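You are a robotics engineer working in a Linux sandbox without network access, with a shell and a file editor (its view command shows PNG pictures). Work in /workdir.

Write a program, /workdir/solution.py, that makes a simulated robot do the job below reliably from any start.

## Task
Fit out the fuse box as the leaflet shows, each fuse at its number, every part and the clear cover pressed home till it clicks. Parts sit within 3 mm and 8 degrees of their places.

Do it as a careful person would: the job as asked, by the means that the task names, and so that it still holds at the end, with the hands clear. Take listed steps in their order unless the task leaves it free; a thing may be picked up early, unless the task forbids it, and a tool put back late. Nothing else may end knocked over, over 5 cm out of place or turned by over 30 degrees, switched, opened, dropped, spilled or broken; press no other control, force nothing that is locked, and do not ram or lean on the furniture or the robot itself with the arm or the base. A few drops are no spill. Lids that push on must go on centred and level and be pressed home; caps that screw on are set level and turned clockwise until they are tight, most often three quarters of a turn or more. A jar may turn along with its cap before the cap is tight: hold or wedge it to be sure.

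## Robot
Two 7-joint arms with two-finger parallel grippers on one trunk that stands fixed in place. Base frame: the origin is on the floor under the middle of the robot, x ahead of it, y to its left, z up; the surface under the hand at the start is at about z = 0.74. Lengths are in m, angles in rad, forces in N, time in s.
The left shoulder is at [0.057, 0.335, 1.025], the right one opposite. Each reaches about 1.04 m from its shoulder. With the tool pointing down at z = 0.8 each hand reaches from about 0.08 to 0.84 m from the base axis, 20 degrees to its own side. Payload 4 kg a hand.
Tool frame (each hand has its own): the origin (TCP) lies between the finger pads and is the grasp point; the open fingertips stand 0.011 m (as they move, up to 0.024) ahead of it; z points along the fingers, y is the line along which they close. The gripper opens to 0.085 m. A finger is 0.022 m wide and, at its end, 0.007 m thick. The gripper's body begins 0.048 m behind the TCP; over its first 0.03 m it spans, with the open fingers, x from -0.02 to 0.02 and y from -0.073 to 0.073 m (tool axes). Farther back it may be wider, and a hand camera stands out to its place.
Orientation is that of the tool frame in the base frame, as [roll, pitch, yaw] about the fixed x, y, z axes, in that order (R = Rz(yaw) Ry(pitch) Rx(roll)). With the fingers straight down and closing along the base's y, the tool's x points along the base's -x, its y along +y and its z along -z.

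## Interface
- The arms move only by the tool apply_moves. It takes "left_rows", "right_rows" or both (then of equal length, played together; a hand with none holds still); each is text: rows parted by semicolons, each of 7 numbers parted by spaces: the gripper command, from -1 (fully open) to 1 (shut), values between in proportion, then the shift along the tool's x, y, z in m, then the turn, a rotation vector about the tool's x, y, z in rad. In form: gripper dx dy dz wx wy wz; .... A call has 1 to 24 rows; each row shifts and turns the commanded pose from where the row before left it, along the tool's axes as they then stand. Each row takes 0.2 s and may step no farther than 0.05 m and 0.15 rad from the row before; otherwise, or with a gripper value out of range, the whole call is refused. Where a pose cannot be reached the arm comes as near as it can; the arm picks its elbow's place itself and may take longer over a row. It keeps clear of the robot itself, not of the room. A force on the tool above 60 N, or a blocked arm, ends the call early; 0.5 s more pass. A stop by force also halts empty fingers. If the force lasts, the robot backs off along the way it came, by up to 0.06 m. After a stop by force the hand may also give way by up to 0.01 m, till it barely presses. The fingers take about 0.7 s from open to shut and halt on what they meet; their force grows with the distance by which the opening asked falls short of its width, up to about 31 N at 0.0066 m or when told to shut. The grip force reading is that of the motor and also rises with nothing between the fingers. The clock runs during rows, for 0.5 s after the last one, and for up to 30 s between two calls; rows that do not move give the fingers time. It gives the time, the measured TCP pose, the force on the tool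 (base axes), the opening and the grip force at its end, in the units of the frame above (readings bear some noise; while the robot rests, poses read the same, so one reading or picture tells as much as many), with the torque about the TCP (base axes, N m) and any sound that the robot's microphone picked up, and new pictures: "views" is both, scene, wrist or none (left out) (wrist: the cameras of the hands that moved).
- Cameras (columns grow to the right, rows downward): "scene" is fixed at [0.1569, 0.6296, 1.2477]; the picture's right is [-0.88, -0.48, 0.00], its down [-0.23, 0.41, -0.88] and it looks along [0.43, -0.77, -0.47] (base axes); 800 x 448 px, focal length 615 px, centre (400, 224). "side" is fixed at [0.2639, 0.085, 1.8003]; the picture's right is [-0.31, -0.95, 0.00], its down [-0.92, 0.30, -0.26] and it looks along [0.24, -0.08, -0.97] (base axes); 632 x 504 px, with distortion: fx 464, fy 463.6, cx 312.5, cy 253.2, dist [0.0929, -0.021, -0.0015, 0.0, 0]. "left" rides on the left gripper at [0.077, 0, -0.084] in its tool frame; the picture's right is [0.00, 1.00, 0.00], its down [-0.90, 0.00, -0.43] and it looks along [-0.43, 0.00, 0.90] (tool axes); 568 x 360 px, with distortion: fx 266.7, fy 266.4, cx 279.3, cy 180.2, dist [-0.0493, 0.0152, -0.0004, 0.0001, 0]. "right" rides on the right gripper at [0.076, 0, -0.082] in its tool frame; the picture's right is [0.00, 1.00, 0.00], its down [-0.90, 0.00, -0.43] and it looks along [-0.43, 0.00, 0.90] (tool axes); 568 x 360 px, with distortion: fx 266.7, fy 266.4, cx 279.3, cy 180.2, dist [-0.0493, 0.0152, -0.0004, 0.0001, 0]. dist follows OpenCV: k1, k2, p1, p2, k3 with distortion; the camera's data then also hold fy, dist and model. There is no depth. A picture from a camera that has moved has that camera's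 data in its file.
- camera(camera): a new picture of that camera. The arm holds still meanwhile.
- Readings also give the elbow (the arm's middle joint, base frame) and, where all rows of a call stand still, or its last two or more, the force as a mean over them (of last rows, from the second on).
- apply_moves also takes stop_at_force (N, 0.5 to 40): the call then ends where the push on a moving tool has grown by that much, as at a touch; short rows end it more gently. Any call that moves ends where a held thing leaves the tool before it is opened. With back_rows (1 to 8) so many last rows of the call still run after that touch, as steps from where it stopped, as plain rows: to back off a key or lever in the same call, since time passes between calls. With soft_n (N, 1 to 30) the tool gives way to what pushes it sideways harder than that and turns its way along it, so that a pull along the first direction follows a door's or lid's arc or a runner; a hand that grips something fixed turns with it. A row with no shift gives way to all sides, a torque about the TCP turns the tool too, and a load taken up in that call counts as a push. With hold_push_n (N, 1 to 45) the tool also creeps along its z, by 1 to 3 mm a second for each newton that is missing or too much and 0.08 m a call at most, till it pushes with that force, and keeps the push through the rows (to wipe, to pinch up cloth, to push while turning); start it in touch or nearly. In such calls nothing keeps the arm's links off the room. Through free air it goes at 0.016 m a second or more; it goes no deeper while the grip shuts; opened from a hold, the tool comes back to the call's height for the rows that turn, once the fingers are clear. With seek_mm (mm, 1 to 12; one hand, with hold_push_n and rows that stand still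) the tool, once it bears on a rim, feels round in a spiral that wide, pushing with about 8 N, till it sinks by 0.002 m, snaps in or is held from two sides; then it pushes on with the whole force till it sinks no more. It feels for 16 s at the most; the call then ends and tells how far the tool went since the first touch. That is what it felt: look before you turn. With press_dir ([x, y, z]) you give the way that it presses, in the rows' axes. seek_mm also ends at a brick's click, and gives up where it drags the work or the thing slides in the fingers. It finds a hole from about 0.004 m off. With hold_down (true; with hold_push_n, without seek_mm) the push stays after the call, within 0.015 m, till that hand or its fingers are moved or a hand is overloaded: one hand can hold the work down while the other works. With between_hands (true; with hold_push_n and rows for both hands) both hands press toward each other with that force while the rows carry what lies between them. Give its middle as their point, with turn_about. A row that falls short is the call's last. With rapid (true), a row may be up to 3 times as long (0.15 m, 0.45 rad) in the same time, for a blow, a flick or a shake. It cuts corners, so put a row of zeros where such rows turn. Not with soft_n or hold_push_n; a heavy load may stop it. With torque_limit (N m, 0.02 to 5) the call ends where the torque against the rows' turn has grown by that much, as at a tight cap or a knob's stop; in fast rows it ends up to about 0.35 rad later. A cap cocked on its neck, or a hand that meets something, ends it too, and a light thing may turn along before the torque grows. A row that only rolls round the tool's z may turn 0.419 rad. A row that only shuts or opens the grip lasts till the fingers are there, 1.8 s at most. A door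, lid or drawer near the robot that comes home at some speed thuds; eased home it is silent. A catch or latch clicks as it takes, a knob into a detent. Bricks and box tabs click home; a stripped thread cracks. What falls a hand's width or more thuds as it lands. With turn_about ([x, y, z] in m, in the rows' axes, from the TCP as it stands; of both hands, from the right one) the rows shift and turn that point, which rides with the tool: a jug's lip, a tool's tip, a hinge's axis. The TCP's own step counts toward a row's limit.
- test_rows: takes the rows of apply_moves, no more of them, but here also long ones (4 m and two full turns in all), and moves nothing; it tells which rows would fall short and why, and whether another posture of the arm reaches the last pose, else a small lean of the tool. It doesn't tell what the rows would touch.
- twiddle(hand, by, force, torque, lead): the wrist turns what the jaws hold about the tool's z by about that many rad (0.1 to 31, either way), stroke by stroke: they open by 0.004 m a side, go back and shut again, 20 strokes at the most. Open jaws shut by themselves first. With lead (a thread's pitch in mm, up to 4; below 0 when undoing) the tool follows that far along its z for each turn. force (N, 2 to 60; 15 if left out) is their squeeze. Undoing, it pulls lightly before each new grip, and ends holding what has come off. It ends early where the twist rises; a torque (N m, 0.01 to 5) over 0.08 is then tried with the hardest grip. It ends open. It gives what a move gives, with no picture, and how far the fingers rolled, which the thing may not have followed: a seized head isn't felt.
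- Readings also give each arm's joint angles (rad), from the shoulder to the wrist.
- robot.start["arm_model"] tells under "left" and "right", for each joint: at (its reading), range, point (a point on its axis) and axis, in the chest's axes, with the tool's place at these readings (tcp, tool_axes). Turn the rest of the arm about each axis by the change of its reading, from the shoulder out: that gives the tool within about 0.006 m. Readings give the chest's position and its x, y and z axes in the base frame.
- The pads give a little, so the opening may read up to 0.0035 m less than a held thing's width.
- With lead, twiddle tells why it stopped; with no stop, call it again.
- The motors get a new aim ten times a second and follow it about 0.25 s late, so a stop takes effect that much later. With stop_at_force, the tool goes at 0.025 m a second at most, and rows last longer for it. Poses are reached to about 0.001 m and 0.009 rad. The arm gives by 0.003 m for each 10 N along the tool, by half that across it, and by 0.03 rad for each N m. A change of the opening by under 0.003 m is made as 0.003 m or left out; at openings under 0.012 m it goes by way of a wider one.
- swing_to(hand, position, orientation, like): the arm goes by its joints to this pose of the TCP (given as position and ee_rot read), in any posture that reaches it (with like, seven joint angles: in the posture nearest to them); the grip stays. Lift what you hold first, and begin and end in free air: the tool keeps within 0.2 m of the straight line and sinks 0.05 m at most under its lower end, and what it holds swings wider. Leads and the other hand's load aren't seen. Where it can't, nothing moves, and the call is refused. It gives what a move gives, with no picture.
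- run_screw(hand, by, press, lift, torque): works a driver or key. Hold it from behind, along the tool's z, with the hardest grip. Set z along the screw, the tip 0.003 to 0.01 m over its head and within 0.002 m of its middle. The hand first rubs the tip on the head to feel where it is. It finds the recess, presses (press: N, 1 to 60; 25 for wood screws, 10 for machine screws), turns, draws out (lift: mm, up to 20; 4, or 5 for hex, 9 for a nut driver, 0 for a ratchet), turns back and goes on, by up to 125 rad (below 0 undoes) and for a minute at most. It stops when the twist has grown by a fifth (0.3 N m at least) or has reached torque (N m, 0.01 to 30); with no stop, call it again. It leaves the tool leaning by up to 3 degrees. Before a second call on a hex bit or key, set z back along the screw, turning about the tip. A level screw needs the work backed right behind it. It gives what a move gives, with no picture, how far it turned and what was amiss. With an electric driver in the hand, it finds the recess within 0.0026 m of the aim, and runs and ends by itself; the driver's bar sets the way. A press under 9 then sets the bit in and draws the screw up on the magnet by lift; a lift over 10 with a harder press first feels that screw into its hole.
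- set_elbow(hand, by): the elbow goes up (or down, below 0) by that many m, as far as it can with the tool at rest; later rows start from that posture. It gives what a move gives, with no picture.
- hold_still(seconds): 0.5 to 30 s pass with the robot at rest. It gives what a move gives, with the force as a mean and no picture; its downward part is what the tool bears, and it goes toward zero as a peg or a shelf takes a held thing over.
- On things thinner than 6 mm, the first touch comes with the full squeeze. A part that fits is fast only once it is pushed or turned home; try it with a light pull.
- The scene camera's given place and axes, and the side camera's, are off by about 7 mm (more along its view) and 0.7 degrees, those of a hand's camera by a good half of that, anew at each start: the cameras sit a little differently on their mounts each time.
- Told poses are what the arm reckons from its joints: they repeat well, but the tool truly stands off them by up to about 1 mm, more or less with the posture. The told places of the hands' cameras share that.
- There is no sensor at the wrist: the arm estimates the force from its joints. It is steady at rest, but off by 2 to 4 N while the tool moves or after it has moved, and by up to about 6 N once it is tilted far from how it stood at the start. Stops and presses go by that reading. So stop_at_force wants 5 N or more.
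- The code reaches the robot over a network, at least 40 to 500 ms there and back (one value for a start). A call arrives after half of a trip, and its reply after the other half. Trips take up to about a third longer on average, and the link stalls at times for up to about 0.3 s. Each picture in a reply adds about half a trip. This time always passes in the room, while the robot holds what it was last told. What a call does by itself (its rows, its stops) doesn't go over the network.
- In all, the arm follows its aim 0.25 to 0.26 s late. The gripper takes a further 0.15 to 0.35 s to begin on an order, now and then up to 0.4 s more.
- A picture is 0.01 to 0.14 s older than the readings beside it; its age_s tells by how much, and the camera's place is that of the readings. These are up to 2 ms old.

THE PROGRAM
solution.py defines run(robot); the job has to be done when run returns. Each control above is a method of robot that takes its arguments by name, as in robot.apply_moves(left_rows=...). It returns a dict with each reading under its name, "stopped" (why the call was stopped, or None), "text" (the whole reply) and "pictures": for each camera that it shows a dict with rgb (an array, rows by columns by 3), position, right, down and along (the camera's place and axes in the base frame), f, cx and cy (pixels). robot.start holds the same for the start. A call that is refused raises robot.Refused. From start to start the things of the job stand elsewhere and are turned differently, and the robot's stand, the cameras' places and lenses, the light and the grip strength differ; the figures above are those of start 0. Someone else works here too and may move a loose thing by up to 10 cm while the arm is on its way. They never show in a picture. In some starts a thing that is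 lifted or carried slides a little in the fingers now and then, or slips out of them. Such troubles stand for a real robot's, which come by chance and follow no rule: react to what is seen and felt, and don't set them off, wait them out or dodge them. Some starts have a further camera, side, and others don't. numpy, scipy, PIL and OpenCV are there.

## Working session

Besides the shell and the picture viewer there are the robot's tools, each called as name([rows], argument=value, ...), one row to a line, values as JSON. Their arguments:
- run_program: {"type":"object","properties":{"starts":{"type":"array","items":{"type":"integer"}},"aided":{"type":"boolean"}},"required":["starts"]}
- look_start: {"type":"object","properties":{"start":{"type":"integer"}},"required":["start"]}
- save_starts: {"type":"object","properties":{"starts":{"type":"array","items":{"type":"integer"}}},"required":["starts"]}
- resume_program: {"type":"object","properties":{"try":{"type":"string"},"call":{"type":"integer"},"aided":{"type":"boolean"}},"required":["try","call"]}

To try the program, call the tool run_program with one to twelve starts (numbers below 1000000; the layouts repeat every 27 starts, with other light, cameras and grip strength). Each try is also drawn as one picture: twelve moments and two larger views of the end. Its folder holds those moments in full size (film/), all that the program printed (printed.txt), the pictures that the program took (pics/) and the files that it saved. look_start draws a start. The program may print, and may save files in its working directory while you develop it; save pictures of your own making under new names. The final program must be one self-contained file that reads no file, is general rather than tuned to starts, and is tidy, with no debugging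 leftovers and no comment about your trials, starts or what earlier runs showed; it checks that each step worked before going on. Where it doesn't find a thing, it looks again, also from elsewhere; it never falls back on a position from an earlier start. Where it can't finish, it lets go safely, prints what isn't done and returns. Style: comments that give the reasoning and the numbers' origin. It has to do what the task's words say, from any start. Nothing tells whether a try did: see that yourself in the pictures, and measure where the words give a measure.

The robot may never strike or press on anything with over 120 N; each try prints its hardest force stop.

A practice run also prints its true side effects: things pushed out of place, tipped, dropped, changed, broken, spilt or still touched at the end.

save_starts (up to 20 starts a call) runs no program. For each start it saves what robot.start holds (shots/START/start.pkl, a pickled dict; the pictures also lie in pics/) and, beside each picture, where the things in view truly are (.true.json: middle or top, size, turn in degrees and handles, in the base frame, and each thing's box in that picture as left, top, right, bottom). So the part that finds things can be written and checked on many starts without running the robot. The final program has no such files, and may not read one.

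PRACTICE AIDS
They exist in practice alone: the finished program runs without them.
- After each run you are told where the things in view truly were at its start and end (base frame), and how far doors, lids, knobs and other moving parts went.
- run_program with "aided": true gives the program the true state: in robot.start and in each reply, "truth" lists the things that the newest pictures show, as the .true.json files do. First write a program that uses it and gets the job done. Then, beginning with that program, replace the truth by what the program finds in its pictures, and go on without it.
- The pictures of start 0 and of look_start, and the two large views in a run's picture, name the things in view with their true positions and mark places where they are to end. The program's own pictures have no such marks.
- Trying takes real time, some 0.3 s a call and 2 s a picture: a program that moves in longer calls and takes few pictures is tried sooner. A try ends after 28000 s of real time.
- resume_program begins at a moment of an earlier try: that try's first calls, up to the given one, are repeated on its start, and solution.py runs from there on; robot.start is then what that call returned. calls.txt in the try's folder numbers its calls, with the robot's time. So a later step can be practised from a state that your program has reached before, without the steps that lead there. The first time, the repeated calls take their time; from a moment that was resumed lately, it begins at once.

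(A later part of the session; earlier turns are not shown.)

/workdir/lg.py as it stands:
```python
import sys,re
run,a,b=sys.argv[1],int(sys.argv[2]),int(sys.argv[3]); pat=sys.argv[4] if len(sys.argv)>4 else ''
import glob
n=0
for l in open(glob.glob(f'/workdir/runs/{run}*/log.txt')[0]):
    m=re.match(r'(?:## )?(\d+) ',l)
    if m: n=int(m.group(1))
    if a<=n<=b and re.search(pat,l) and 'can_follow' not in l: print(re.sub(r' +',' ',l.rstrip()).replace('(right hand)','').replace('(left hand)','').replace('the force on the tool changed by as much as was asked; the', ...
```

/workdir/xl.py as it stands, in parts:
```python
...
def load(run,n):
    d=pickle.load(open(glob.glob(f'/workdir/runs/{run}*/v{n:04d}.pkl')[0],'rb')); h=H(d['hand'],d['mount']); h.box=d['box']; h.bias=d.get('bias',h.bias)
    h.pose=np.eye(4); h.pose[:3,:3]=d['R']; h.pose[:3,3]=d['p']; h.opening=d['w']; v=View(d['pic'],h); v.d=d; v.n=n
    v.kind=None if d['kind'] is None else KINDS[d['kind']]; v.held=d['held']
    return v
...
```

View /workdir/runs/041_start168/film.png

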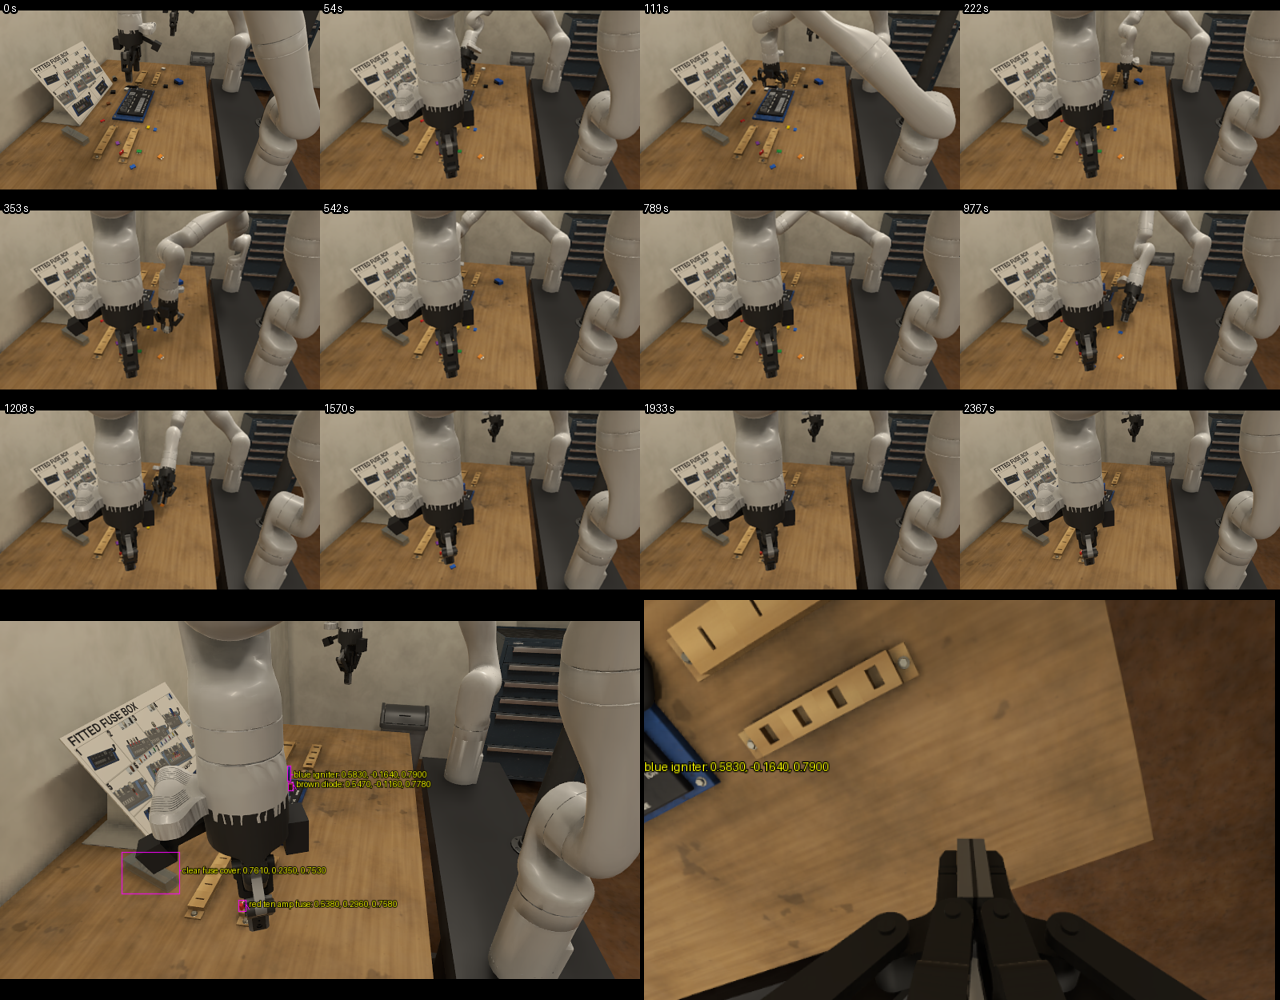

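```bash
cd /workdir && python lg.py 041_start168 722 790 | cut -c1-190; grep -E "inspected red|chosen|grips" runs/041_start168/log.txt | tail -60 | cut -c1-170
```

```text
722 1308s put_in/insert/push r 6 14 [547.1 -45.9 802.2] w19.6 F [-3. -1. 16.] foot [-0.3 -8.3 5.8]
723 1312s put_in/insert/wiggle/push r 13 14 [546.2 -45.9 798.3] w19.6 F [-3. 1. 16.] foot [-1.2 -8.3 2. ] heard: snap
724 1314s put_in/let_go r 1 [546.2 -45.9 798.3] w27.6 F [-2. 1. 2.]
725 1315s put_in/let_go/rise r 2 [545.5 -45.8 812.2] w27.6 F [-2. 0. 1.]
727 1317s press/first_reached r 4 [548.1 -27.2 833.9] w0.0 F [-1. -0. 1.] [ 0.5 0.8 -0.2 1.3 0.1 1. -2.2] el 1.31
728 1318s press r 1 [547.1 -26. 815.1] w0.0 F [-0. 0. 1.]
729 1320s press/push r 6 16 [546.6 -26. 808.6] w0.0 F [-0. 0. 16.]
730 1322s press/rise r 2 [546.1 -26.7 852.1] w0.0 F [-2. -0. 1.]
## 730 t=1322 cpu=111 real=1875 yellow 20 A fuse is home
 grips left 16 5.0 axis 0 off 0 lean 22 tilt 10 open 32 tiplow 754.4 aside 8 0.2s
 grips right 16 8.5 axis 0 off 27 lean 39 tilt -1 open 34 tiplow 757.4 aside 8 0.1s
732 1326s put_in/fetch/appr/park r 11 [ 436.1 -498.4 987.5] w0.0 F [-1. 0. 1.] [-0.9 0.4 -0.7 1.7 0.3 1.2 -0.3] el 1.42
733 1330s put_in/fetch/appr/park/untwist r swing_to [ 434.1 -500.1 986.5] w0.0 F [-1. -0. -0.] [-0.4 0.3 -0. 1.7 0. 1.1 -0. ] el 1.43
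735 1332s put_in/fetch/appr l 7 [560.2 300.9 835.4] w31.6 F [-0. -2. -0.] [-0.2 1. -0.6 1.1 0.4 1.5 0.2] el 1.24
736 1334s put_in/fetch/approach l 1 [562.1 302.2 837.9] w31.6 F [-1. -2. -1.]
737 put_in/fetch/approach look
 track True red 10 A fuse [538.8 297.4 762.1] free head 63 cant 88 q 0.77 cr 1 moved [-0.2 -0.3 0. ] 0.0
 chosen axis 0 off 0 lean 22 tilt 10 open 32 tiplow 754.4 aside 8 at [540.2 302. 786.1]
738 1336s put_in/fetch l 1 [546.3 301.5 802.7] w31.6 F [ 0. -2. -0.]
739 1338s put_in/fetch/touch_down l 10 6 [540.2 301.3 783.9] w31.6 F [ 1. -1. 0.]
740 1340s put_in/fetch/take l 1 [540.4 302.2 784.3] w20.8 F [2. 0. 1.]
741 1342s put_in/fetch/take/draw_up l 1 14 [539.3 304.1 788.9] w20.0 F [-1. 1. 2.] in row 1 : TOUCH c
742 1344s put_in/fetch/take/draw_up l 13 20 [537.5 303.6 800.1] w0.0 F [ 1. -1. 0.] in row 6 : the held thing left the tool; the commanded pose is now the
## 742 t=1344 cpu=112 real=1895 red 10 A fuse: it slipped out of the fingers
743 1345s rise l 2 [537.1 303.7 840.5] w0.0 F [-0. -1. 0.]
745 1348s put_in/locate/inspect l 8 [538.2 283.5 841.5] w84.8 F [ 0. 2. -1.] [-0.3 0.8 -0.8 1.6 0.8 1.1 0.8] el 1.32
746 put_in/locate/inspect look
748 1353s put_in/locate/inspect l 16 [538.8 304.7 842. ] w84.8 F [ 0. -0. 0.] [-0.2 0.7 -0.4 1.7 0.2 0.8 -0.9] el 1.36
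749 1355s put_in/locate/inspect l 6 [539. 313.5 842.4] w84.8 F [ 1. -0. 1.] [-0.2 0.7 -0.2 1.7 -0.1 0.8 -1.5] el 1.36
750 put_in/locate/inspect look
752 1360s put_in/locate/inspect l 16 [531.4 305.7 841.9] w84.8 F [-0. 1. -1.] [-0.5 0.7 -0.8 1.8 0.6 0.8 0.2] el 1.34
753 1365s put_in/locate/inspect l 16 [525.3 299.1 842.3] w84.8 F [-0. -0. -0.] [-0.6 0.9 -1.2 1.9 1.1 1. 2. ] el 1.29
754 1366s put_in/locate/inspect l 1 [523.6 298.2 842.5] w84.8 F [ 1. -0. 0.] [-0.6 0.9 -1.2 1.9 1.2 1. 2.1] el 1.29
755 put_in/locate/inspect look
 inspected red 10 A fuse -> red 10 A fuse [539.6 298.2 761.1] free head 70 cant 87 q 0.79 cr 1
 grips left 16 3.5 axis 0 off 0 lean 4 tilt -4 open 32 tiplow 755.9 aside 0 0.2s
 grips right 16 6.8 axis 1 off 0 lean 20 tilt 3 open 18 tiplow 756.7 aside 0 0.1s
757 1374s put_in/fetch/appr l 16 [535.1 295.2 839.1] w32.0 F [0. 1. 1.] [-0.4 0.7 -0.7 1.7 0.7 0.9 0.2] el 1.34
758 1376s put_in/fetch/appr l 4 [538.4 294.3 837.7] w32.0 F [ 0. 0. -0.] [-0.3 0.7 -0.6 1.7 0.6 0.9 -0.2] el 1.34
759 1377s put_in/fetch/approach l 1 [537.8 295.6 837.8] w32.0 F [ 1. 0. -0.]
760 put_in/fetch/approach look
 track True red 10 A fuse [539.5 298.5 761.1] free head 70 cant 87 q 0.79 cr 1 moved [-0.1 0.3 0. ] 0.0
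 chosen axis 0 off 0 lean 4 tilt -4 open 32 tiplow 755.9 aside 0 at [539.1 298.2 783. ]
761 1379s put_in/fetch l 1 [539.3 296.6 800.4] w32.0 F [1. 0. 0.]
762 1382s put_in/fetch/touch_down l 10 6 [538.1 298.6 783.1] w32.0 F [ 2. -0. 0.]
763 1383s put_in/fetch/take l 1 [538. 298.3 783.4] w20.0 F [ 0. -1. 0.]
764 1385s put_in/fetch/take/draw_up l 1 14 [537.4 298.4 787.6] w20.0 F [-3. -1. 0.] in row 1 : TOUCH c
765 1387s put_in/fetch/take/draw_up l 13 20 [541.8 299.3 803.3] w0.0 F [ 1. 0. -0.] in row 6 : the held thing left the tool; the commanded pose is now the
## 765 t=1387 cpu=116 real=1934 red 10 A fuse: it slipped out of the fingers
766 1388s rise l 2 [542.3 299. 843.8] w0.0 F [ 1. 1. -1.]
768 1391s park/park l 6 [433.4 500.7 988.4] w0.0 F [ 0. -1. 0.] [-0.8 0.3 -0.5 1.7 0.2 1.2 -0.2] el 1.42
769 1393s park/park/untwist l swing_to [433.9 499.6 986.7] w0.0 F [-0. -0. -0.] [-0.4 0.3 0. 1.7 -0. 1.1 0. ] el 1.43
771 1397s put_in/locate/inspect l 6 [549.4 311.4 840.9] w85.2 F [ 0. -0. 2.] [-0. 0.7 0. 1.5 -0.1 1. -0.7] el 1.34
772 put_in/locate/inspect look
774 1402s put_in/locate/inspect l 16 [535.2 294.3 841.6] w85.2 F [0. 1. 0.] [-0.2 0.7 -0.5 1.7 0.5 0.8 1. ] el 1.36
775 1404s put_in/locate/inspect l 6 [528.5 288.7 840.6] w85.2 F [ 1. -0. -1.] [-0.2 0.7 -0.6 1.8 0.8 0.8 1.5] el 1.35
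776 put_in/locate/inspect look
778 1410s put_in/locate/inspect l 16 [529. 298.6 840.8] w85.2 F [ 0. 1. -1.] [-0. 0.6 -0.1 1.9 0.1 0.6 -0.1] el 1.38
779 1414s put_in/locate/inspect l 16 [528.7 308.9 841.4] w85.2 F [1. 1. 1.] [ 0.2 0.6 0.4 1.9 -0.5 0.7 -1.7] el 1.38
780 1415s put_in/locate/inspect l 1 [529.3 309.7 841. ] w85.2 F [0. 0. 1.] [ 0.2 0.6 0.4 1.9 -0.6 0.7 -1.8] el 1.38
781 put_in/locate/inspect look
 inspected red 10 A fuse -> red 10 A fuse [539.5 297.8 761.8] free head 63 cant 87 q 0.77 cr 1
 grips left 16 2.9 axis 1 off 0 lean 3 tilt 3 open 18 tiplow 754.5 aside 0 0.2s
 grips right 16 5.0 axis 1 off 0 lean 20 tilt 3 open 18 tiplow 756.0 aside -4 0.1s
783 1422s put_in/fetch/appr l 9 [536.9 299.1 836.8] w17.5 F [ 1. 1. -0.] [ 0.2 0.6 0.2 1.8 -0.2 0.7 -1. ] el 1.37
784 1424s put_in/fetch/approach l 1 [536.2 301.6 836.5] w17.5 F [ 1. 0. -1.]
785 put_in/fetch/approach look
 track True red 10 A fuse [540. 297.5 761.8] free head 63 cant 87 q 0.77 cr 1 moved [ 0.6 -0.2 0. ] 0.0
 chosen axis 1 off 0 lean 3 tilt 3 open 18 tiplow 754.5 aside 0 at [539.2 298.8 781.8]
786 1426s put_in/fetch l 1 [538. 299.1 798.5] w17.5 F [ 0. -0. 0.]
787 1430s put_in/fetch/touch_down l 12 6 [539.5 298.4 779.1] w17.5 F [-1. -0. 2.]
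788 1431s put_in/fetch/take l 1 [539. 298.9 778.8] w7.2 F [-3. 0. 5.]
789 1432s put_in/fetch/take/draw_up l 1 14 [538.9 298.6 779.4] w7.2 F [-1. -1. 0.] in row 1 : TOUCH c
790 1436s put_in/fetch/take/draw_up l 13 20 [539.2 293.9 801.5] w0.0 F [0. 0. 1.] in row 13 : the held thing left the tool; the commanded pose is now the
## 790 t=1436 cpu=119 real=1987 red 10 A fuse: it slipped out of the fingers
   inspected red 10 A fuse -> red 10 A fuse [539.  297.2 760.6] free head 62 cant 87 q 0.75 cr 1
   grips left 16 2.5 axis 0 off 0 lean 5 tilt 5 open 32 tiplow 755.1 aside 0 0.2s
   grips right 16 4.1 axis 1 off 0 lean 20 tilt -3 open 18 tiplow 755.9 aside 0 0.1s
   chosen axis 0 off 0 lean 5 tilt 5 open 32 tiplow 755.1 aside 0 at [539.3 295.8 782.8]
   inspected red 10 A fuse -> red 10 A fuse [538.4 296.2 760. ] free head 63 cant 87 q 0.77 cr 1
   grips left 16 2.6 axis 0 off 0 lean 2 tilt 2 open 32 tiplow 755.1 aside 0 0.2s
   grips right 16 4.1 axis 1 off 0 lean 20 tilt -3 open 18 tiplow 755.9 aside -0 0.2s
   chosen axis 0 off 0 lean 2 tilt 2 open 32 tiplow 755.1 aside -0 at [539.3 295.6 781.6]
   inspected red 10 A fuse -> red 10 A fuse [538.6 295.7 760.9] free head 63 cant 88 q 0.76 cr 1
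   grips left 16 2.1 axis 1 off 0 lean 2 tilt 2 open 18 tiplow 754.4 aside 0 0.1s
   grips right 16 3.6 axis 1 off 0 lean 20 tilt 2 open 18 tiplow 755.9 aside -4 0.1s
   chosen axis 1 off 0 lean 2 tilt 2 open 18 tiplow 754.4 aside 0 at [538.6 297.3 781.5]
   grips left 16 1.1 axis 0 off 0 lean 0 tilt 0 open 32 tiplow 741.1 aside -0 0.2s
   grips right 16 4.4 axis 0 off 0 lean 20 tilt 0 open 32 tiplow 741.0 aside -8 0.1s
   chosen axis 0 off 0 lean 0 tilt 0 open 32 tiplow 741.1 aside 0 at [579.3 237.5 766.7]
   chosen axis 0 off 0 lean 60 tilt -0 open 32 tiplow 740.4 aside -7 at [411.6 122.2 761.7]
   grips left 16 1.1 axis 0 off 0 lean 0 tilt 0 open 32 tiplow 741.1 aside -0 0.1s
   grips right 2 11.4 axis 0 off 18 lean 40 tilt 0 open 35 tiplow 742.3 aside -8 0.0s
   chosen axis 0 off 0 lean 0 tilt 0 open 32 tiplow 741.1 aside 0 at [485.8 338.9 766.7]
   chosen axis 0 off 0 lean 60 tilt -0 open 32 tiplow 740.4 aside -7 at [412.5 122.5 761.7]
   inspected red 10 A fuse -> red 10 A fuse [538.4 296.  759.8] free head 69 cant 88 q 0.78 cr 1
   grips left 16 5.2 axis 0 off 0 lean 20 tilt -0 open 32 tiplow 756.7 aside 8 0.1s
   grips right 16 7.5 axis 0 off 18 lean 40 tilt 0 open 30 tiplow 756.4 aside 8 0.1s
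   chosen axis 0 off 0 lean 20 tilt -0 open 32 tiplow 756.7 aside 8 at [537.5 296.8 784.8]
   inspected red 10 A fuse -> red 10 A fuse [538.2 295.6 759.7] free head 66 cant 90 q 0.80 cr 1
   grips left 16 3.6 axis 0 off 0 lean 0 tilt 0 open 32 tiplow 755.2 aside -0 0.1s
   grips right 16 6.7 axis 1 off 0 lean 20 tilt 0 open 18 tiplow 756.0 aside -4 0.1s
   chosen axis 0 off 0 lean 0 tilt 0 open 32 tiplow 755.2 aside 0 at [537.6 296.6 781. ]
   inspected red 10 A fuse -> red 10 A fuse [538.4 295.2 759.7] free head 67 cant 90 q 0.78 cr 1
   grips left 16 3.4 axis 0 off 0 lean 20 tilt 0 open 32 tiplow 756.7 aside 8 0.1s
   grips right 16 5.6 axis 1 off 0 lean 20 tilt -0 open 18 tiplow 756.0 aside -4 0.1s
   chosen axis 0 off 0 lean 20 tilt 0 open 32 tiplow 756.7 aside 8 at [539.  296.1 784.7]
   inspected red 10 A fuse -> red 10 A fuse [538.2 295.3 760.8] free head 63 cant 88 q 0.76 cr 1
   grips left 16 2.5 axis 1 off 0 lean 2 tilt 2 open 18 tiplow 754.4 aside 0 0.2s
   grips right 16 4.7 axis 1 off 0 lean 20 tilt 2 open 18 tiplow 755.9 aside -4 0.2s
   chosen axis 1 off 0 lean 2 tilt 2 open 18 tiplow 754.4 aside 0 at [538.1 296.2 781.5]
   inspected red 10 A fuse -> red 10 A fuse [538.6 295.4 761.2] free head 69 cant 87 q 0.75 cr 1
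   grips left 16 2.5 axis 0 off 0 lean 9 tilt -9 open 32 tiplow 753.8 aside -0 0.2s
   grips right 16 4.2 axis 1 off 0 lean 20 tilt -3 open 18 tiplow 755.9 aside -4 0.2s
   chosen axis 0 off 0 lean 9 tilt -9 open 32 tiplow 753.8 aside -0 at [539.5 298.5 782.7]
   inspected red 10 A fuse -> red 10 A fuse [538.4 295.3 761.2] free head 68 cant 84 q 0.76 cr 1
   grips left 16 2.4 axis 1 off 0 lean 6 tilt -6 open 18 tiplow 754.4 aside -0 0.3s
   grips right 16 4.2 axis 1 off 0 lean 21 tilt -6 open 18 tiplow 755.9 aside -4 0.2s
   chosen axis 1 off 0 lean 6 tilt -6 open 18 tiplow 754.4 aside 0 at [540.3 295.5 782.3]
   inspected red 10 A fuse -> red 10 A fuse [538.3 295.4 759.9] free head 64 cant 87 q 0.76 cr 1
   grips left 16 2.4 axis 0 off 0 lean 0 tilt 0 open 32 tiplow 755.3 aside 0 0.2s
   grips right 16 4.3 axis 1 off 0 lean 20 tilt -3 open 18 tiplow 756.0 aside -4 0.3s
   chosen axis 0 off 0 lean 0 tilt 0 open 32 tiplow 755.3 aside 0 at [538.9 295.1 781.1]
   inspected red 10 A fuse -> red 10 A fuse [538.6 295.5 760.5] up head 68 cant 90 q 0.76 cr 1
   grips left 16 1.9 axis 1 off 0 lean 0 tilt -0 open 18 tiplow 754.2 aside 0 0.3s
   grips right 16 3.5 axis 1 off 0 lean 20 tilt -0 open 18 tiplow 755.4 aside -0 0.1s
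   chosen axis 1 off 0 lean 0 tilt -0 open 18 tiplow 754.2 aside -0 at [538.3 295.4 780.7]
   inspected red 10 A fuse -> red 10 A fuse [538.4 294.9 761. ] free head 62 cant 88 q 0.77 cr 1
   grips left 16 2.2 axis 1 off 0 lean 2 tilt 2 open 18 tiplow 754.5 aside 0 0.3s
   grips right 16 3.7 axis 1 off 0 lean 20 tilt 2 open 18 tiplow 756.0 aside -4 0.2s
   chosen axis 1 off 0 lean 2 tilt 2 open 18 tiplow 754.5 aside 0 at [538.1 295.9 781.5]
   inspected red 10 A fuse -> red 10 A fuse [538.7 295.7 761.3] free head 70 cant 87 q 0.78 cr 1
   grips left 16 2.2 axis 0 off 0 lean 10 tilt -10 open 32 tiplow 753.8 aside -0 0.2s
   grips right 16 3.4 axis 1 off 0 lean 20 tilt -3 open 18 tiplow 755.9 aside -4 0.2s
   chosen axis 0 off 0 lean 10 tilt -10 open 32 tiplow 753.8 aside 0 at [540.6 299.  782.9]
```

```bash
cd /workdir && grep -E "draw_up|fetch/take " runs/041_start168/log.txt | awk '$1>735' | cut -c1-150 | sed 's/put_in\/fetch\///; s/the commanded.*//' | head -70; ls -d runs/*_start6 runs/*_start33 runs/*_start60 runs/*_start87 runs/*_start141 2>/dev/null
```

```text
740 1340s take l 1 [540.4 302.2 784.3] w20.8 F [2. 0. 1.]   
741 1342s take/draw_up l 1 14 [539.3 304.1 788.9] w20.0 F [-1.  1.  2.]  in row 1 (left hand): the force on the tool changed by as much a
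742 1344s take/draw_up l 13 20 [537.5 303.6 800.1] w0.0 F [ 1. -1.  0.]  in row 6 (left hand): the held thing left the tool; the commande
763 1383s take l 1 [538.  298.3 783.4] w20.0 F [ 0. -1.  0.]   
764 1385s take/draw_up l 1 14 [537.4 298.4 787.6] w20.0 F [-3. -1.  0.]  in row 1 (left hand): the force on the tool changed by as much a
765 1387s take/draw_up l 13 20 [541.8 299.3 803.3] w0.0 F [ 1.  0. -0.]  in row 6 (left hand): the held thing left the tool; the commande
788 1431s take l 1 [539.  298.9 778.8] w7.2 F [-3.  0.  5.]   
789 1432s take/draw_up l 1 14 [538.9 298.6 779.4] w7.2 F [-1. -1.  0.]  in row 1 (left hand): the force on the tool changed by as much as
790 1436s take/draw_up l 13 20 [539.2 293.9 801.5] w0.0 F [0. 0. 1.]  in row 13 (left hand): the held thing left the tool; 
811 1474s take l 1 [538.9 298.2 781.9] w20.4 F [0. 1. 1.]   
812 1475s take/draw_up l 1 14 [538.4 297.9 783.2] w20.0 F [-1.  1.  2.]  in row 1 (left hand): the force on the tool changed by as much a
813 1477s take/draw_up l 13 20 [537.8 298.  800.7] w0.0 F [1. 0. 1.]  in row 7 (left hand): the held thing left the tool; 
835 1518s take l 1 [538.3 298.2 779.2] w7.2 F [-1. -1.  3.]   
836 1520s take/draw_up l 1 14 [538.3 298.1 779.3] w6.8 F [-0. -1. -0.]  in row 1 (left hand): the force on the tool changed by as much as
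837 1523s take/draw_up l 13 20 [537.7 297.9 786.7] w6.8 F [  7.  -2. -20.]   
838 1525s take/draw_up l 13 28 [539.6 303.3 804.2] w0.0 F [ 1. -1. -1.]  in row 4 (left hand): the held thing left the tool; the commande
858 1559s take l 1 [539.6 296.4 780.6] w6.0 F [ 1. -0.  2.]   
859 1560s take/draw_up l 1 14 [539.5 295.8 780.5] w6.0 F [ 0. -1.  0.]  in row 1 (left hand): the force on the tool changed by as much as
860 1564s take/draw_up l 13 20 [539.5 295.9 783.8] w6.0 F [  7.  -4. -20.]   
861 1566s take/draw_up l 13 28 [539.5 298.8 801.8] w0.0 F [ 1. -0.  0.]  in row 5 (left hand): the held thing left the tool; the commande
882 1605s take l 1 [541.4 299.4 782.5] w20.4 F [ 5. -0. -0.]   
883 1606s take/draw_up l 1 14 [542.  299.7 783.6] w20.0 F [ 4. -0.  0.]  in row 1 (left hand): the force on the tool changed by as much a
884 1609s take/draw_up l 13 20 [539.3 298.8 797.7] w0.0 F [0. 0. 1.]  in row 8 (left hand): the held thing left the tool; 
907 1653s take l 1 [540.6 294.8 783. ] w20.4 F [ 1. -0.  2.]   
908 1654s take/draw_up l 1 14 [539.1 295.  786.6] w20.0 F [ 0. -1.  2.]  in row 1 (left hand): the force on the tool changed by as much a
909 1657s take/draw_up l 13 20 [538.5 299.5 800.7] w0.0 F [ 1.  0. -0.]  in row 10 (left hand): the held thing left the tool; the command
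931 1700s take l 1 [539.5 295.6 781.5] w19.6 F [ 0. -1. -0.]   
932 1702s take/draw_up l 1 14 [539.  295.5 789. ] w19.6 F [-1. -0. -2.]  in row 1 (left hand): the force on the tool changed by as much a
933 1703s take/draw_up l 13 20 [538.4 297.9 799.1] w0.0 F [ 2. -1. -2.]  in row 4 (left hand): the held thing left the tool; the commande
955 1745s take l 1 [538.3 296.9 778.7] w6.8 F [0. 0. 1.]   
956 1746s take/draw_up l 1 14 [537.9 296.3 780.2] w6.8 F [ 0. -3. -0.]  in row 1 (left hand): the force on the tool changed by as much as
957 1749s take/draw_up l 13 20 [539.3 300.4 798.4] w0.0 F [ 1. -1. -0.]  in row 11 (left hand): the held thing left the tool; the command
967 1767s take l 1 [578.5 237.2 764.5] w19.6 F [-0.  1.  2.]   
968 1768s take/draw_up l 1 14 [578.2 237.1 775.6] w19.6 F [ 0.  0. -1.]   
969 1769s take/draw_up/rise l 2 [579.2 237.7 809.6] w19.6 F [1. 0. 0.]   
988 1804s put_in/pick/take/draw_up r 1 14 [411.6 121.7 772.8] w19.6 F [-2.  0.  2.]   
989 1805s put_in/pick/take/draw_up/rise r 2 [411.7 121.  806.8] w19.6 F [-2.  0.  2.]   
1017 1856s take l 1 [486.1 339.4 764.7] w19.6 F [ 0. -0.  7.]   
1018 1857s take/draw_up l 1 14 [485.2 339.2 774.1] w19.6 F [ 0. -1. -1.]   
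1019 1858s take/draw_up/rise l 2 [485.3 339.5 809.6] w19.6 F [ 0. -1. -1.]   
1038 1895s put_in/pick/take/draw_up r 1 14 [412.1 122.1 773.5] w19.6 F [-2.  1.  1.]   
1039 1896s put_in/pick/take/draw_up/rise r 2 [412.5 121.7 806. ] w19.6 F [-2.  0.  2.]   
1080 1971s take l 1 [537.8 296.5 783.3] w19.6 F [ 2. -3.  0.]   
1081 1973s take/draw_up l 1 14 [537.5 296.8 787.3] w19.6 F [ 2. -4.  2.]  in row 1 (left hand): the force on the tool changed by as much 
1082 1975s take/draw_up l 13 20 [539.1 296.9 799.6] w0.0 F [-0. -1. -1.]  in row 5 (left hand): the held thing left the tool; the command
1102 2010s take l 1 [538.3 296.7 780.8] w19.6 F [-0.  0.  0.]   
1103 2012s take/draw_up l 1 14 [539.  295.5 791.3] w0.0 F [ 0. -1. 11.]  in row 1 (left hand): the force on the tool changed by as much a
1125 2051s take l 1 [539.2 296.2 783.1] w19.2 F [ 0.  2. -0.]   
1126 2053s take/draw_up l 1 14 [539.1 296.  788.2] w19.6 F [ 3. -0. -4.]  in row 1 (left hand): the force on the tool changed by as much 
1127 2054s take/draw_up l 13 20 [540.1 296.5 800.6] w0.0 F [ 1. -1.  0.]  in row 5 (left hand): the held thing left the tool; the command
1150 2096s take l 1 [537.8 296.  778.8] w6.8 F [-1. -1.  5.]   
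1151 2098s take/draw_up l 1 14 [537.3 295.1 780.5] w6.8 F [ 1. -1. -2.]  in row 1 (left hand): the force on the tool changed by as much a
1152 2100s take/draw_up l 13 20 [540.1 301.3 798.5] w0.0 F [ 1. -0. -0.]  in row 10 (left hand): the held thing left the tool; the comman
1173 2138s take l 1 [540.5 298.8 783.4] w20.0 F [ 1. -1.  3.]   
1174 2140s take/draw_up l 1 14 [540.6 299.2 791.8] w0.0 F [-1. -0.  4.]  in row 1 (left hand): the force on the tool changed by as much a
1195 2176s take l 1 [540.1 295.4 781.7] w6.4 F [ 1. -2.  1.]   
1196 2178s take/draw_up l 1 14 [540.1 295.2 782.2] w6.4 F [ 0. -1.  1.]  in row 1 (left hand): the force on the tool changed by as much a
1197 2180s take/draw_up l 13 20 [540.4 300.7 797. ] w0.0 F [-0. -0.  0.]  in row 9 (left hand): the held thing left the tool; the command
1219 2220s take l 1 [538.8 295.8 780.6] w19.6 F [-0.  2.  2.]   
1220 2222s take/draw_up l 1 14 [537.8 296.3 787.2] w19.6 F [-2.  3. -1.]  in row 1 (left hand): the force on the tool changed by as much 
1221 2224s take/draw_up l 13 20 [536.7 293.9 798.5] w0.0 F [-0.  0. -0.]  in row 4 (left hand): the held thing left the tool; the command
1242 2264s take l 1 [538.3 295.2 778.6] w6.0 F [-0. -1.  2.]   
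1243 2265s take/draw_up l 1 14 [538.3 295.1 778.7] w6.0 F [ 0. -2.  0.]  in row 1 (left hand): the force on the tool changed by as much a
1244 2269s take/draw_up l 13 20 [538.4 295.5 781.1] w6.0 F [  5.  -0. -18.]   
1245 2272s take/draw_up l 13 28 [538.9 300.1 803.6] w0.0 F [ 1. -1.  2.]  in row 10 (left hand): the held thing left the tool; the comman
1267 2311s take l 1 [538.1 295.8 778.8] w7.2 F [-1. -2.  6.]   
1268 2313s take/draw_up l 1 14 [537.5 295.2 779.3] w7.2 F [ 0. -4. -2.]  in row 1 (left hand): the force on the tool changed by as much a
1269 2316s take/draw_up l 13 20 [535.8 293.5 799.9] w0.0 F [ 1. -1.  1.]  in row 12 (left hand): the held thing left the tool; the comman
1290 2354s take l 1 [541.4 299.4 783.2] w20.0 F [ 2. -0. -0.]   
1291 2356s take/draw_up l 1 14 [540.8 299.9 784.7] w19.2 F [ 2.  1. -1.]  in row 1 (left hand): the force on the tool changed by as much 
runs/023_start6
runs/025_start6
runs/027_start6
runs/031_start33
runs/032_start33
runs/033_start33
runs/034_start60
runs/038_start141
```

```bash
cd /workdir && cat xl.py | head -80; python - <<'EOF'
import json,glob
for s in (6,33):
    for f in glob.glob(f'/workdir/shots/{s}/**/*side*.true.json',recursive=True)[:1]+glob.glob(f'/workdir/shots/{s}/**/*scene*.true.json',recursive=True)[:1]:
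        T=json.load(open(f)); T=T['things'] if isinstance(T,dict) else T
        for t in T:
            if 'red' in t['name']: print(s,t)
EOF
```

```text
# experiment helpers on top of core
from core import *
import pickle,time,os,glob,json
np.set_printoptions(suppress=True,precision=2,linewidth=170)
def shot(h,tag):
    pic=h.robot.camera(camera=h.name)['pictures'][h.name]
    pickle.dump(dict(pic=pic,p=h.pose[:3,3],R=h.pose[:3,:3],w=h.opening,hand=h.name),open(tag+'.pkl','wb'))
    return View(pic,h)
class H:
    def __init__(s,name='right',mount=None): s.name=name; s.bias=np.zeros(3); s.mount=np.zeros(6) if mount is None else np.array(mount,float)
def mk(f,hs):
    d=pickle.load(open(f,'rb')); h=hs[d['hand']] if isinstance(hs,dict) else hs
    h.pose=np.eye(4); h.pose[:3,:3]=d['R']; h.pose[:3,3]=d['p']; h.opening=d['w']; v=View(d['pic'],h); v.file=f; return v
def truth(s):
    T={}
    for f in glob.glob(f'/workdir/shots/{s}/pics/*.true.json'):
        for t in json.load(open(f))['things']: T[(t['name'],tuple(t['centre']))]=t
    return list(T.values())
def start_no(): return int(os.getcwd().split('start')[-1])
def save(name,rgb,sc=1,gam=1):
    im=(255*(np.clip(rgb,0,255)/255)**gam).astype(np.uint8)
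    if sc!=1: im=cv2.resize(im,None,fx=sc,fy=sc,interpolation=cv2.INTER_CUBIC if sc>1 else cv2.INTER_AREA)
    cv2.imwrite(name,im[...,::-1])
def tile(ims,cols):
    h=max(i.shape[0] for i in ims); w=max(i.shape[1] for i in ims)
    ims=[cv2.copyMakeBorder(i,0,h-i.shape[0],0,w-i.shape[1],0) for i in ims]
    while len(ims)%cols: ims.append(np.zeros_like(ims[0]))
    return np.vstack([np.hstack(ims[i:i+cols]) for i in range(0,len(ims),cols)])
def rundir(s): return glob.glob(f'/workdir/runs/02[45]_start{s}')[0]
def hands(s):
    C=pickle.load(open('/workdir/tmp/cal.pkl','rb')); hs={}
    for n in('left','right'):
        m,b=C.get((s,n),(None,C[s,'right' if (s,'right') in C else 'left'][1])); hs[n]=H(n,m); hs[n].box=b
    return hs
def views(s,pat='*'):
    hs=hands(s); return [mk(f,hs) for f in sorted(glob.glob(f'{rundir(s)}/{pat}.pkl'))]
SS=[1,2,6,7,9,11,14,15,20,23,26]
def draw(im,v,shape,col=(0,255,0),sc=1,off=(0,0)):
    C=shape.corners().reshape(-1,8,3)
    for c in C:
        if (place(inverse(v.pose),c)[:,2]<.02).any(): continue
        for a in range(8):
            for b in (1,2,4):
                if not a&b:
                    p=(v.pixels(np.linspace(c[a],c[a|b],6))-off+.5)*sc-.5
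                    if np.abs(p).max()<3000: cv2.polylines(im,[np.int32(p*16)],False,col,1,cv2.LINE_AA,4)
def crop(v,at,r,sc,shapes=(),gam=.7):
    u=np.round(v.pixels(np.array(at))).astype(int); u=np.clip(u,0,v.size); im=cv2.copyMakeBorder(v.rgb,r,r,r,r,0)[u[1]:u[1]+2*r,u[0]:u[0]+2*r]
    im=np.uint8(np.clip(cv2.resize(255*(im/255)**gam,None,fx=sc,fy=sc,interpolation=cv2.INTER_CUBIC),0,255))
    for s,c in zip(shapes,[(0,255,0),(255,0,255),(0,255,255)]): draw(im,v,s,c,sc,u-r)
    return im
PAL=dict(wood=(225,215,190),black=(0,0,0),grey=(120,120,120),white=(255,255,255),green=(0,200,0),blue=(0,80,255),purple=(170,0,220),red=(255,0,0),brown=(120,50,0),orange=(255,140,0),yellow=(255,255,0))
def classmap(v): return sum(m[...,None]*np.float32(PAL[k]) for k,m in v.materials.items())
def kind_of(t):
    n=t['name'].split(); return next(k for k in KINDS if k.name.split()[-1]==n[-1] and (n[-1] not in('fuse','relay') or k.name.split()[0]==n[0]))
def ctr(p): return place(p.pose,-Z*p.kind.pin_length/2)
RN={id(None):'free',id(FLAT):'flat',id(UPRIGHT):'up',id(HEAD_DOWN):'down',id(ON_EDGE):'edge'}
def load(run,n):
    d=pickle.load(open(glob.glob(f'/workdir/runs/{run}*/v{n:04d}.pkl')[0],'rb')); h=H(d['hand'],d['mount']); h.box=d['box']; h.bias=d.get('bias',h.bias)
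    h.pose=np.eye(4); h.pose[:3,:3]=d['R']; h.pose[:3,3]=d['p']; h.opening=d['w']; v=View(d['pic'],h); v.d=d; v.n=n
    v.kind=None if d['kind'] is None else KINDS[d['kind']]; v.held=d['held']
    return v
def bench_of(v):
    B=Bench(v.hand.box)
    for k,p in v.d['seated']: min((s for s in B.steps if s.kind is KINDS[k]),key=lambda s:apart(s.home,p if 'bias' in v.d else B.box@p)[0]).done=True
    B.leaflet=Shape(*v.d['leaflet'])
    for k,pose in v.d['loose']:
        p=Part.__new__(Part); p.kind=KINDS[k]; p.pose=pose; p.inspected=False; p.area=p.score=1e-4; p.quality=.8; p.rest=None; B.loose.append(p)
    return B
def looks(run,pat):
    import re
    return [int(l.split()[0]) for l in open(glob.glob(f'/workdir/runs/{run}*/log.txt')[0]) if l[0].isdigit() and re.search(pat+r'\S* look',l)]
def lab(im,t): cv2.putText(im,str(t),(2,12),0,.4,(255,255,0)); return im
def truth_near(v,at):
    T=v.d['truth']; T=T['things'] if isinstance(T,dict) else T
    return min(T,key=lambda q:np.linalg.norm(q['centre']-np.array(at)))
6 {'name': 'red ten amp fuse', 'centre': [0.7, 0.107, 0.743], 'size': [0.006, 0.02, 0.02], 'yaw': -41.0, 'tilt': 88, 'foot_top_z': [0.74, 0.746], 'box': [227, 164, 239, 175]}
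6 {'name': 'red ten amp fuse', 'centre': [0.539, 0.298, 0.759], 'size': [0.006, 0.02, 0.02], 'yaw': -23.0, 'tilt': 1, 'foot_top_z': [0.749, 0.768], 'box': [127, 229, 138, 237]}
6 {'name': 'red ten amp fuse', 'centre': [0.7, 0.107, 0.743], 'size': [0.006, 0.02, 0.02], 'yaw': -41.0, 'tilt': 88, 'foot_top_z': [0.74, 0.746], 'box': [278, 267, 291, 275]}
6 {'name': 'red ten amp fuse', 'centre': [0.539, 0.298, 0.759], 'size': [0.006, 0.02, 0.02], 'yaw': -23.0, 'tilt': 1, 'foot_top_z': [0.749, 0.768], 'box': [251, 337, 269, 353]}
33 {'name': 'red ten amp fuse', 'centre': [0.7, 0.107, 0.743], 'size': [0.006, 0.02, 0.02], 'yaw': -41.0, 'tilt': 88, 'foot_top_z': [0.74, 0.746], 'box': [448, 353, 459, 366]}
33 {'name': 'red ten amp fuse', 'centre': [0.539, 0.298, 0.759], 'size': [0.006, 0.02, 0.02], 'yaw': -23.0, 'tilt': 1, 'foot_top_z': [0.749, 0.768], 'box': [523, 273, 534, 279]}
33 {'name': 'red ten amp fuse', 'centre': [0.7, 0.107, 0.743], 'size': [0.006, 0.02, 0.02], 'yaw': -41.0, 'tilt': 88, 'foot_top_z': [0.74, 0.746], 'box': [252, 271, 266, 280]}
33 {'name': 'red ten amp fuse', 'centre': [0.539, 0.298, 0.759], 'size': [0.006, 0.02, 0.02], 'yaw': -23.0, 'tilt': 1, 'foot_top_z': [0.749, 0.768], 'box': [287, 346, 301, 362]}
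```

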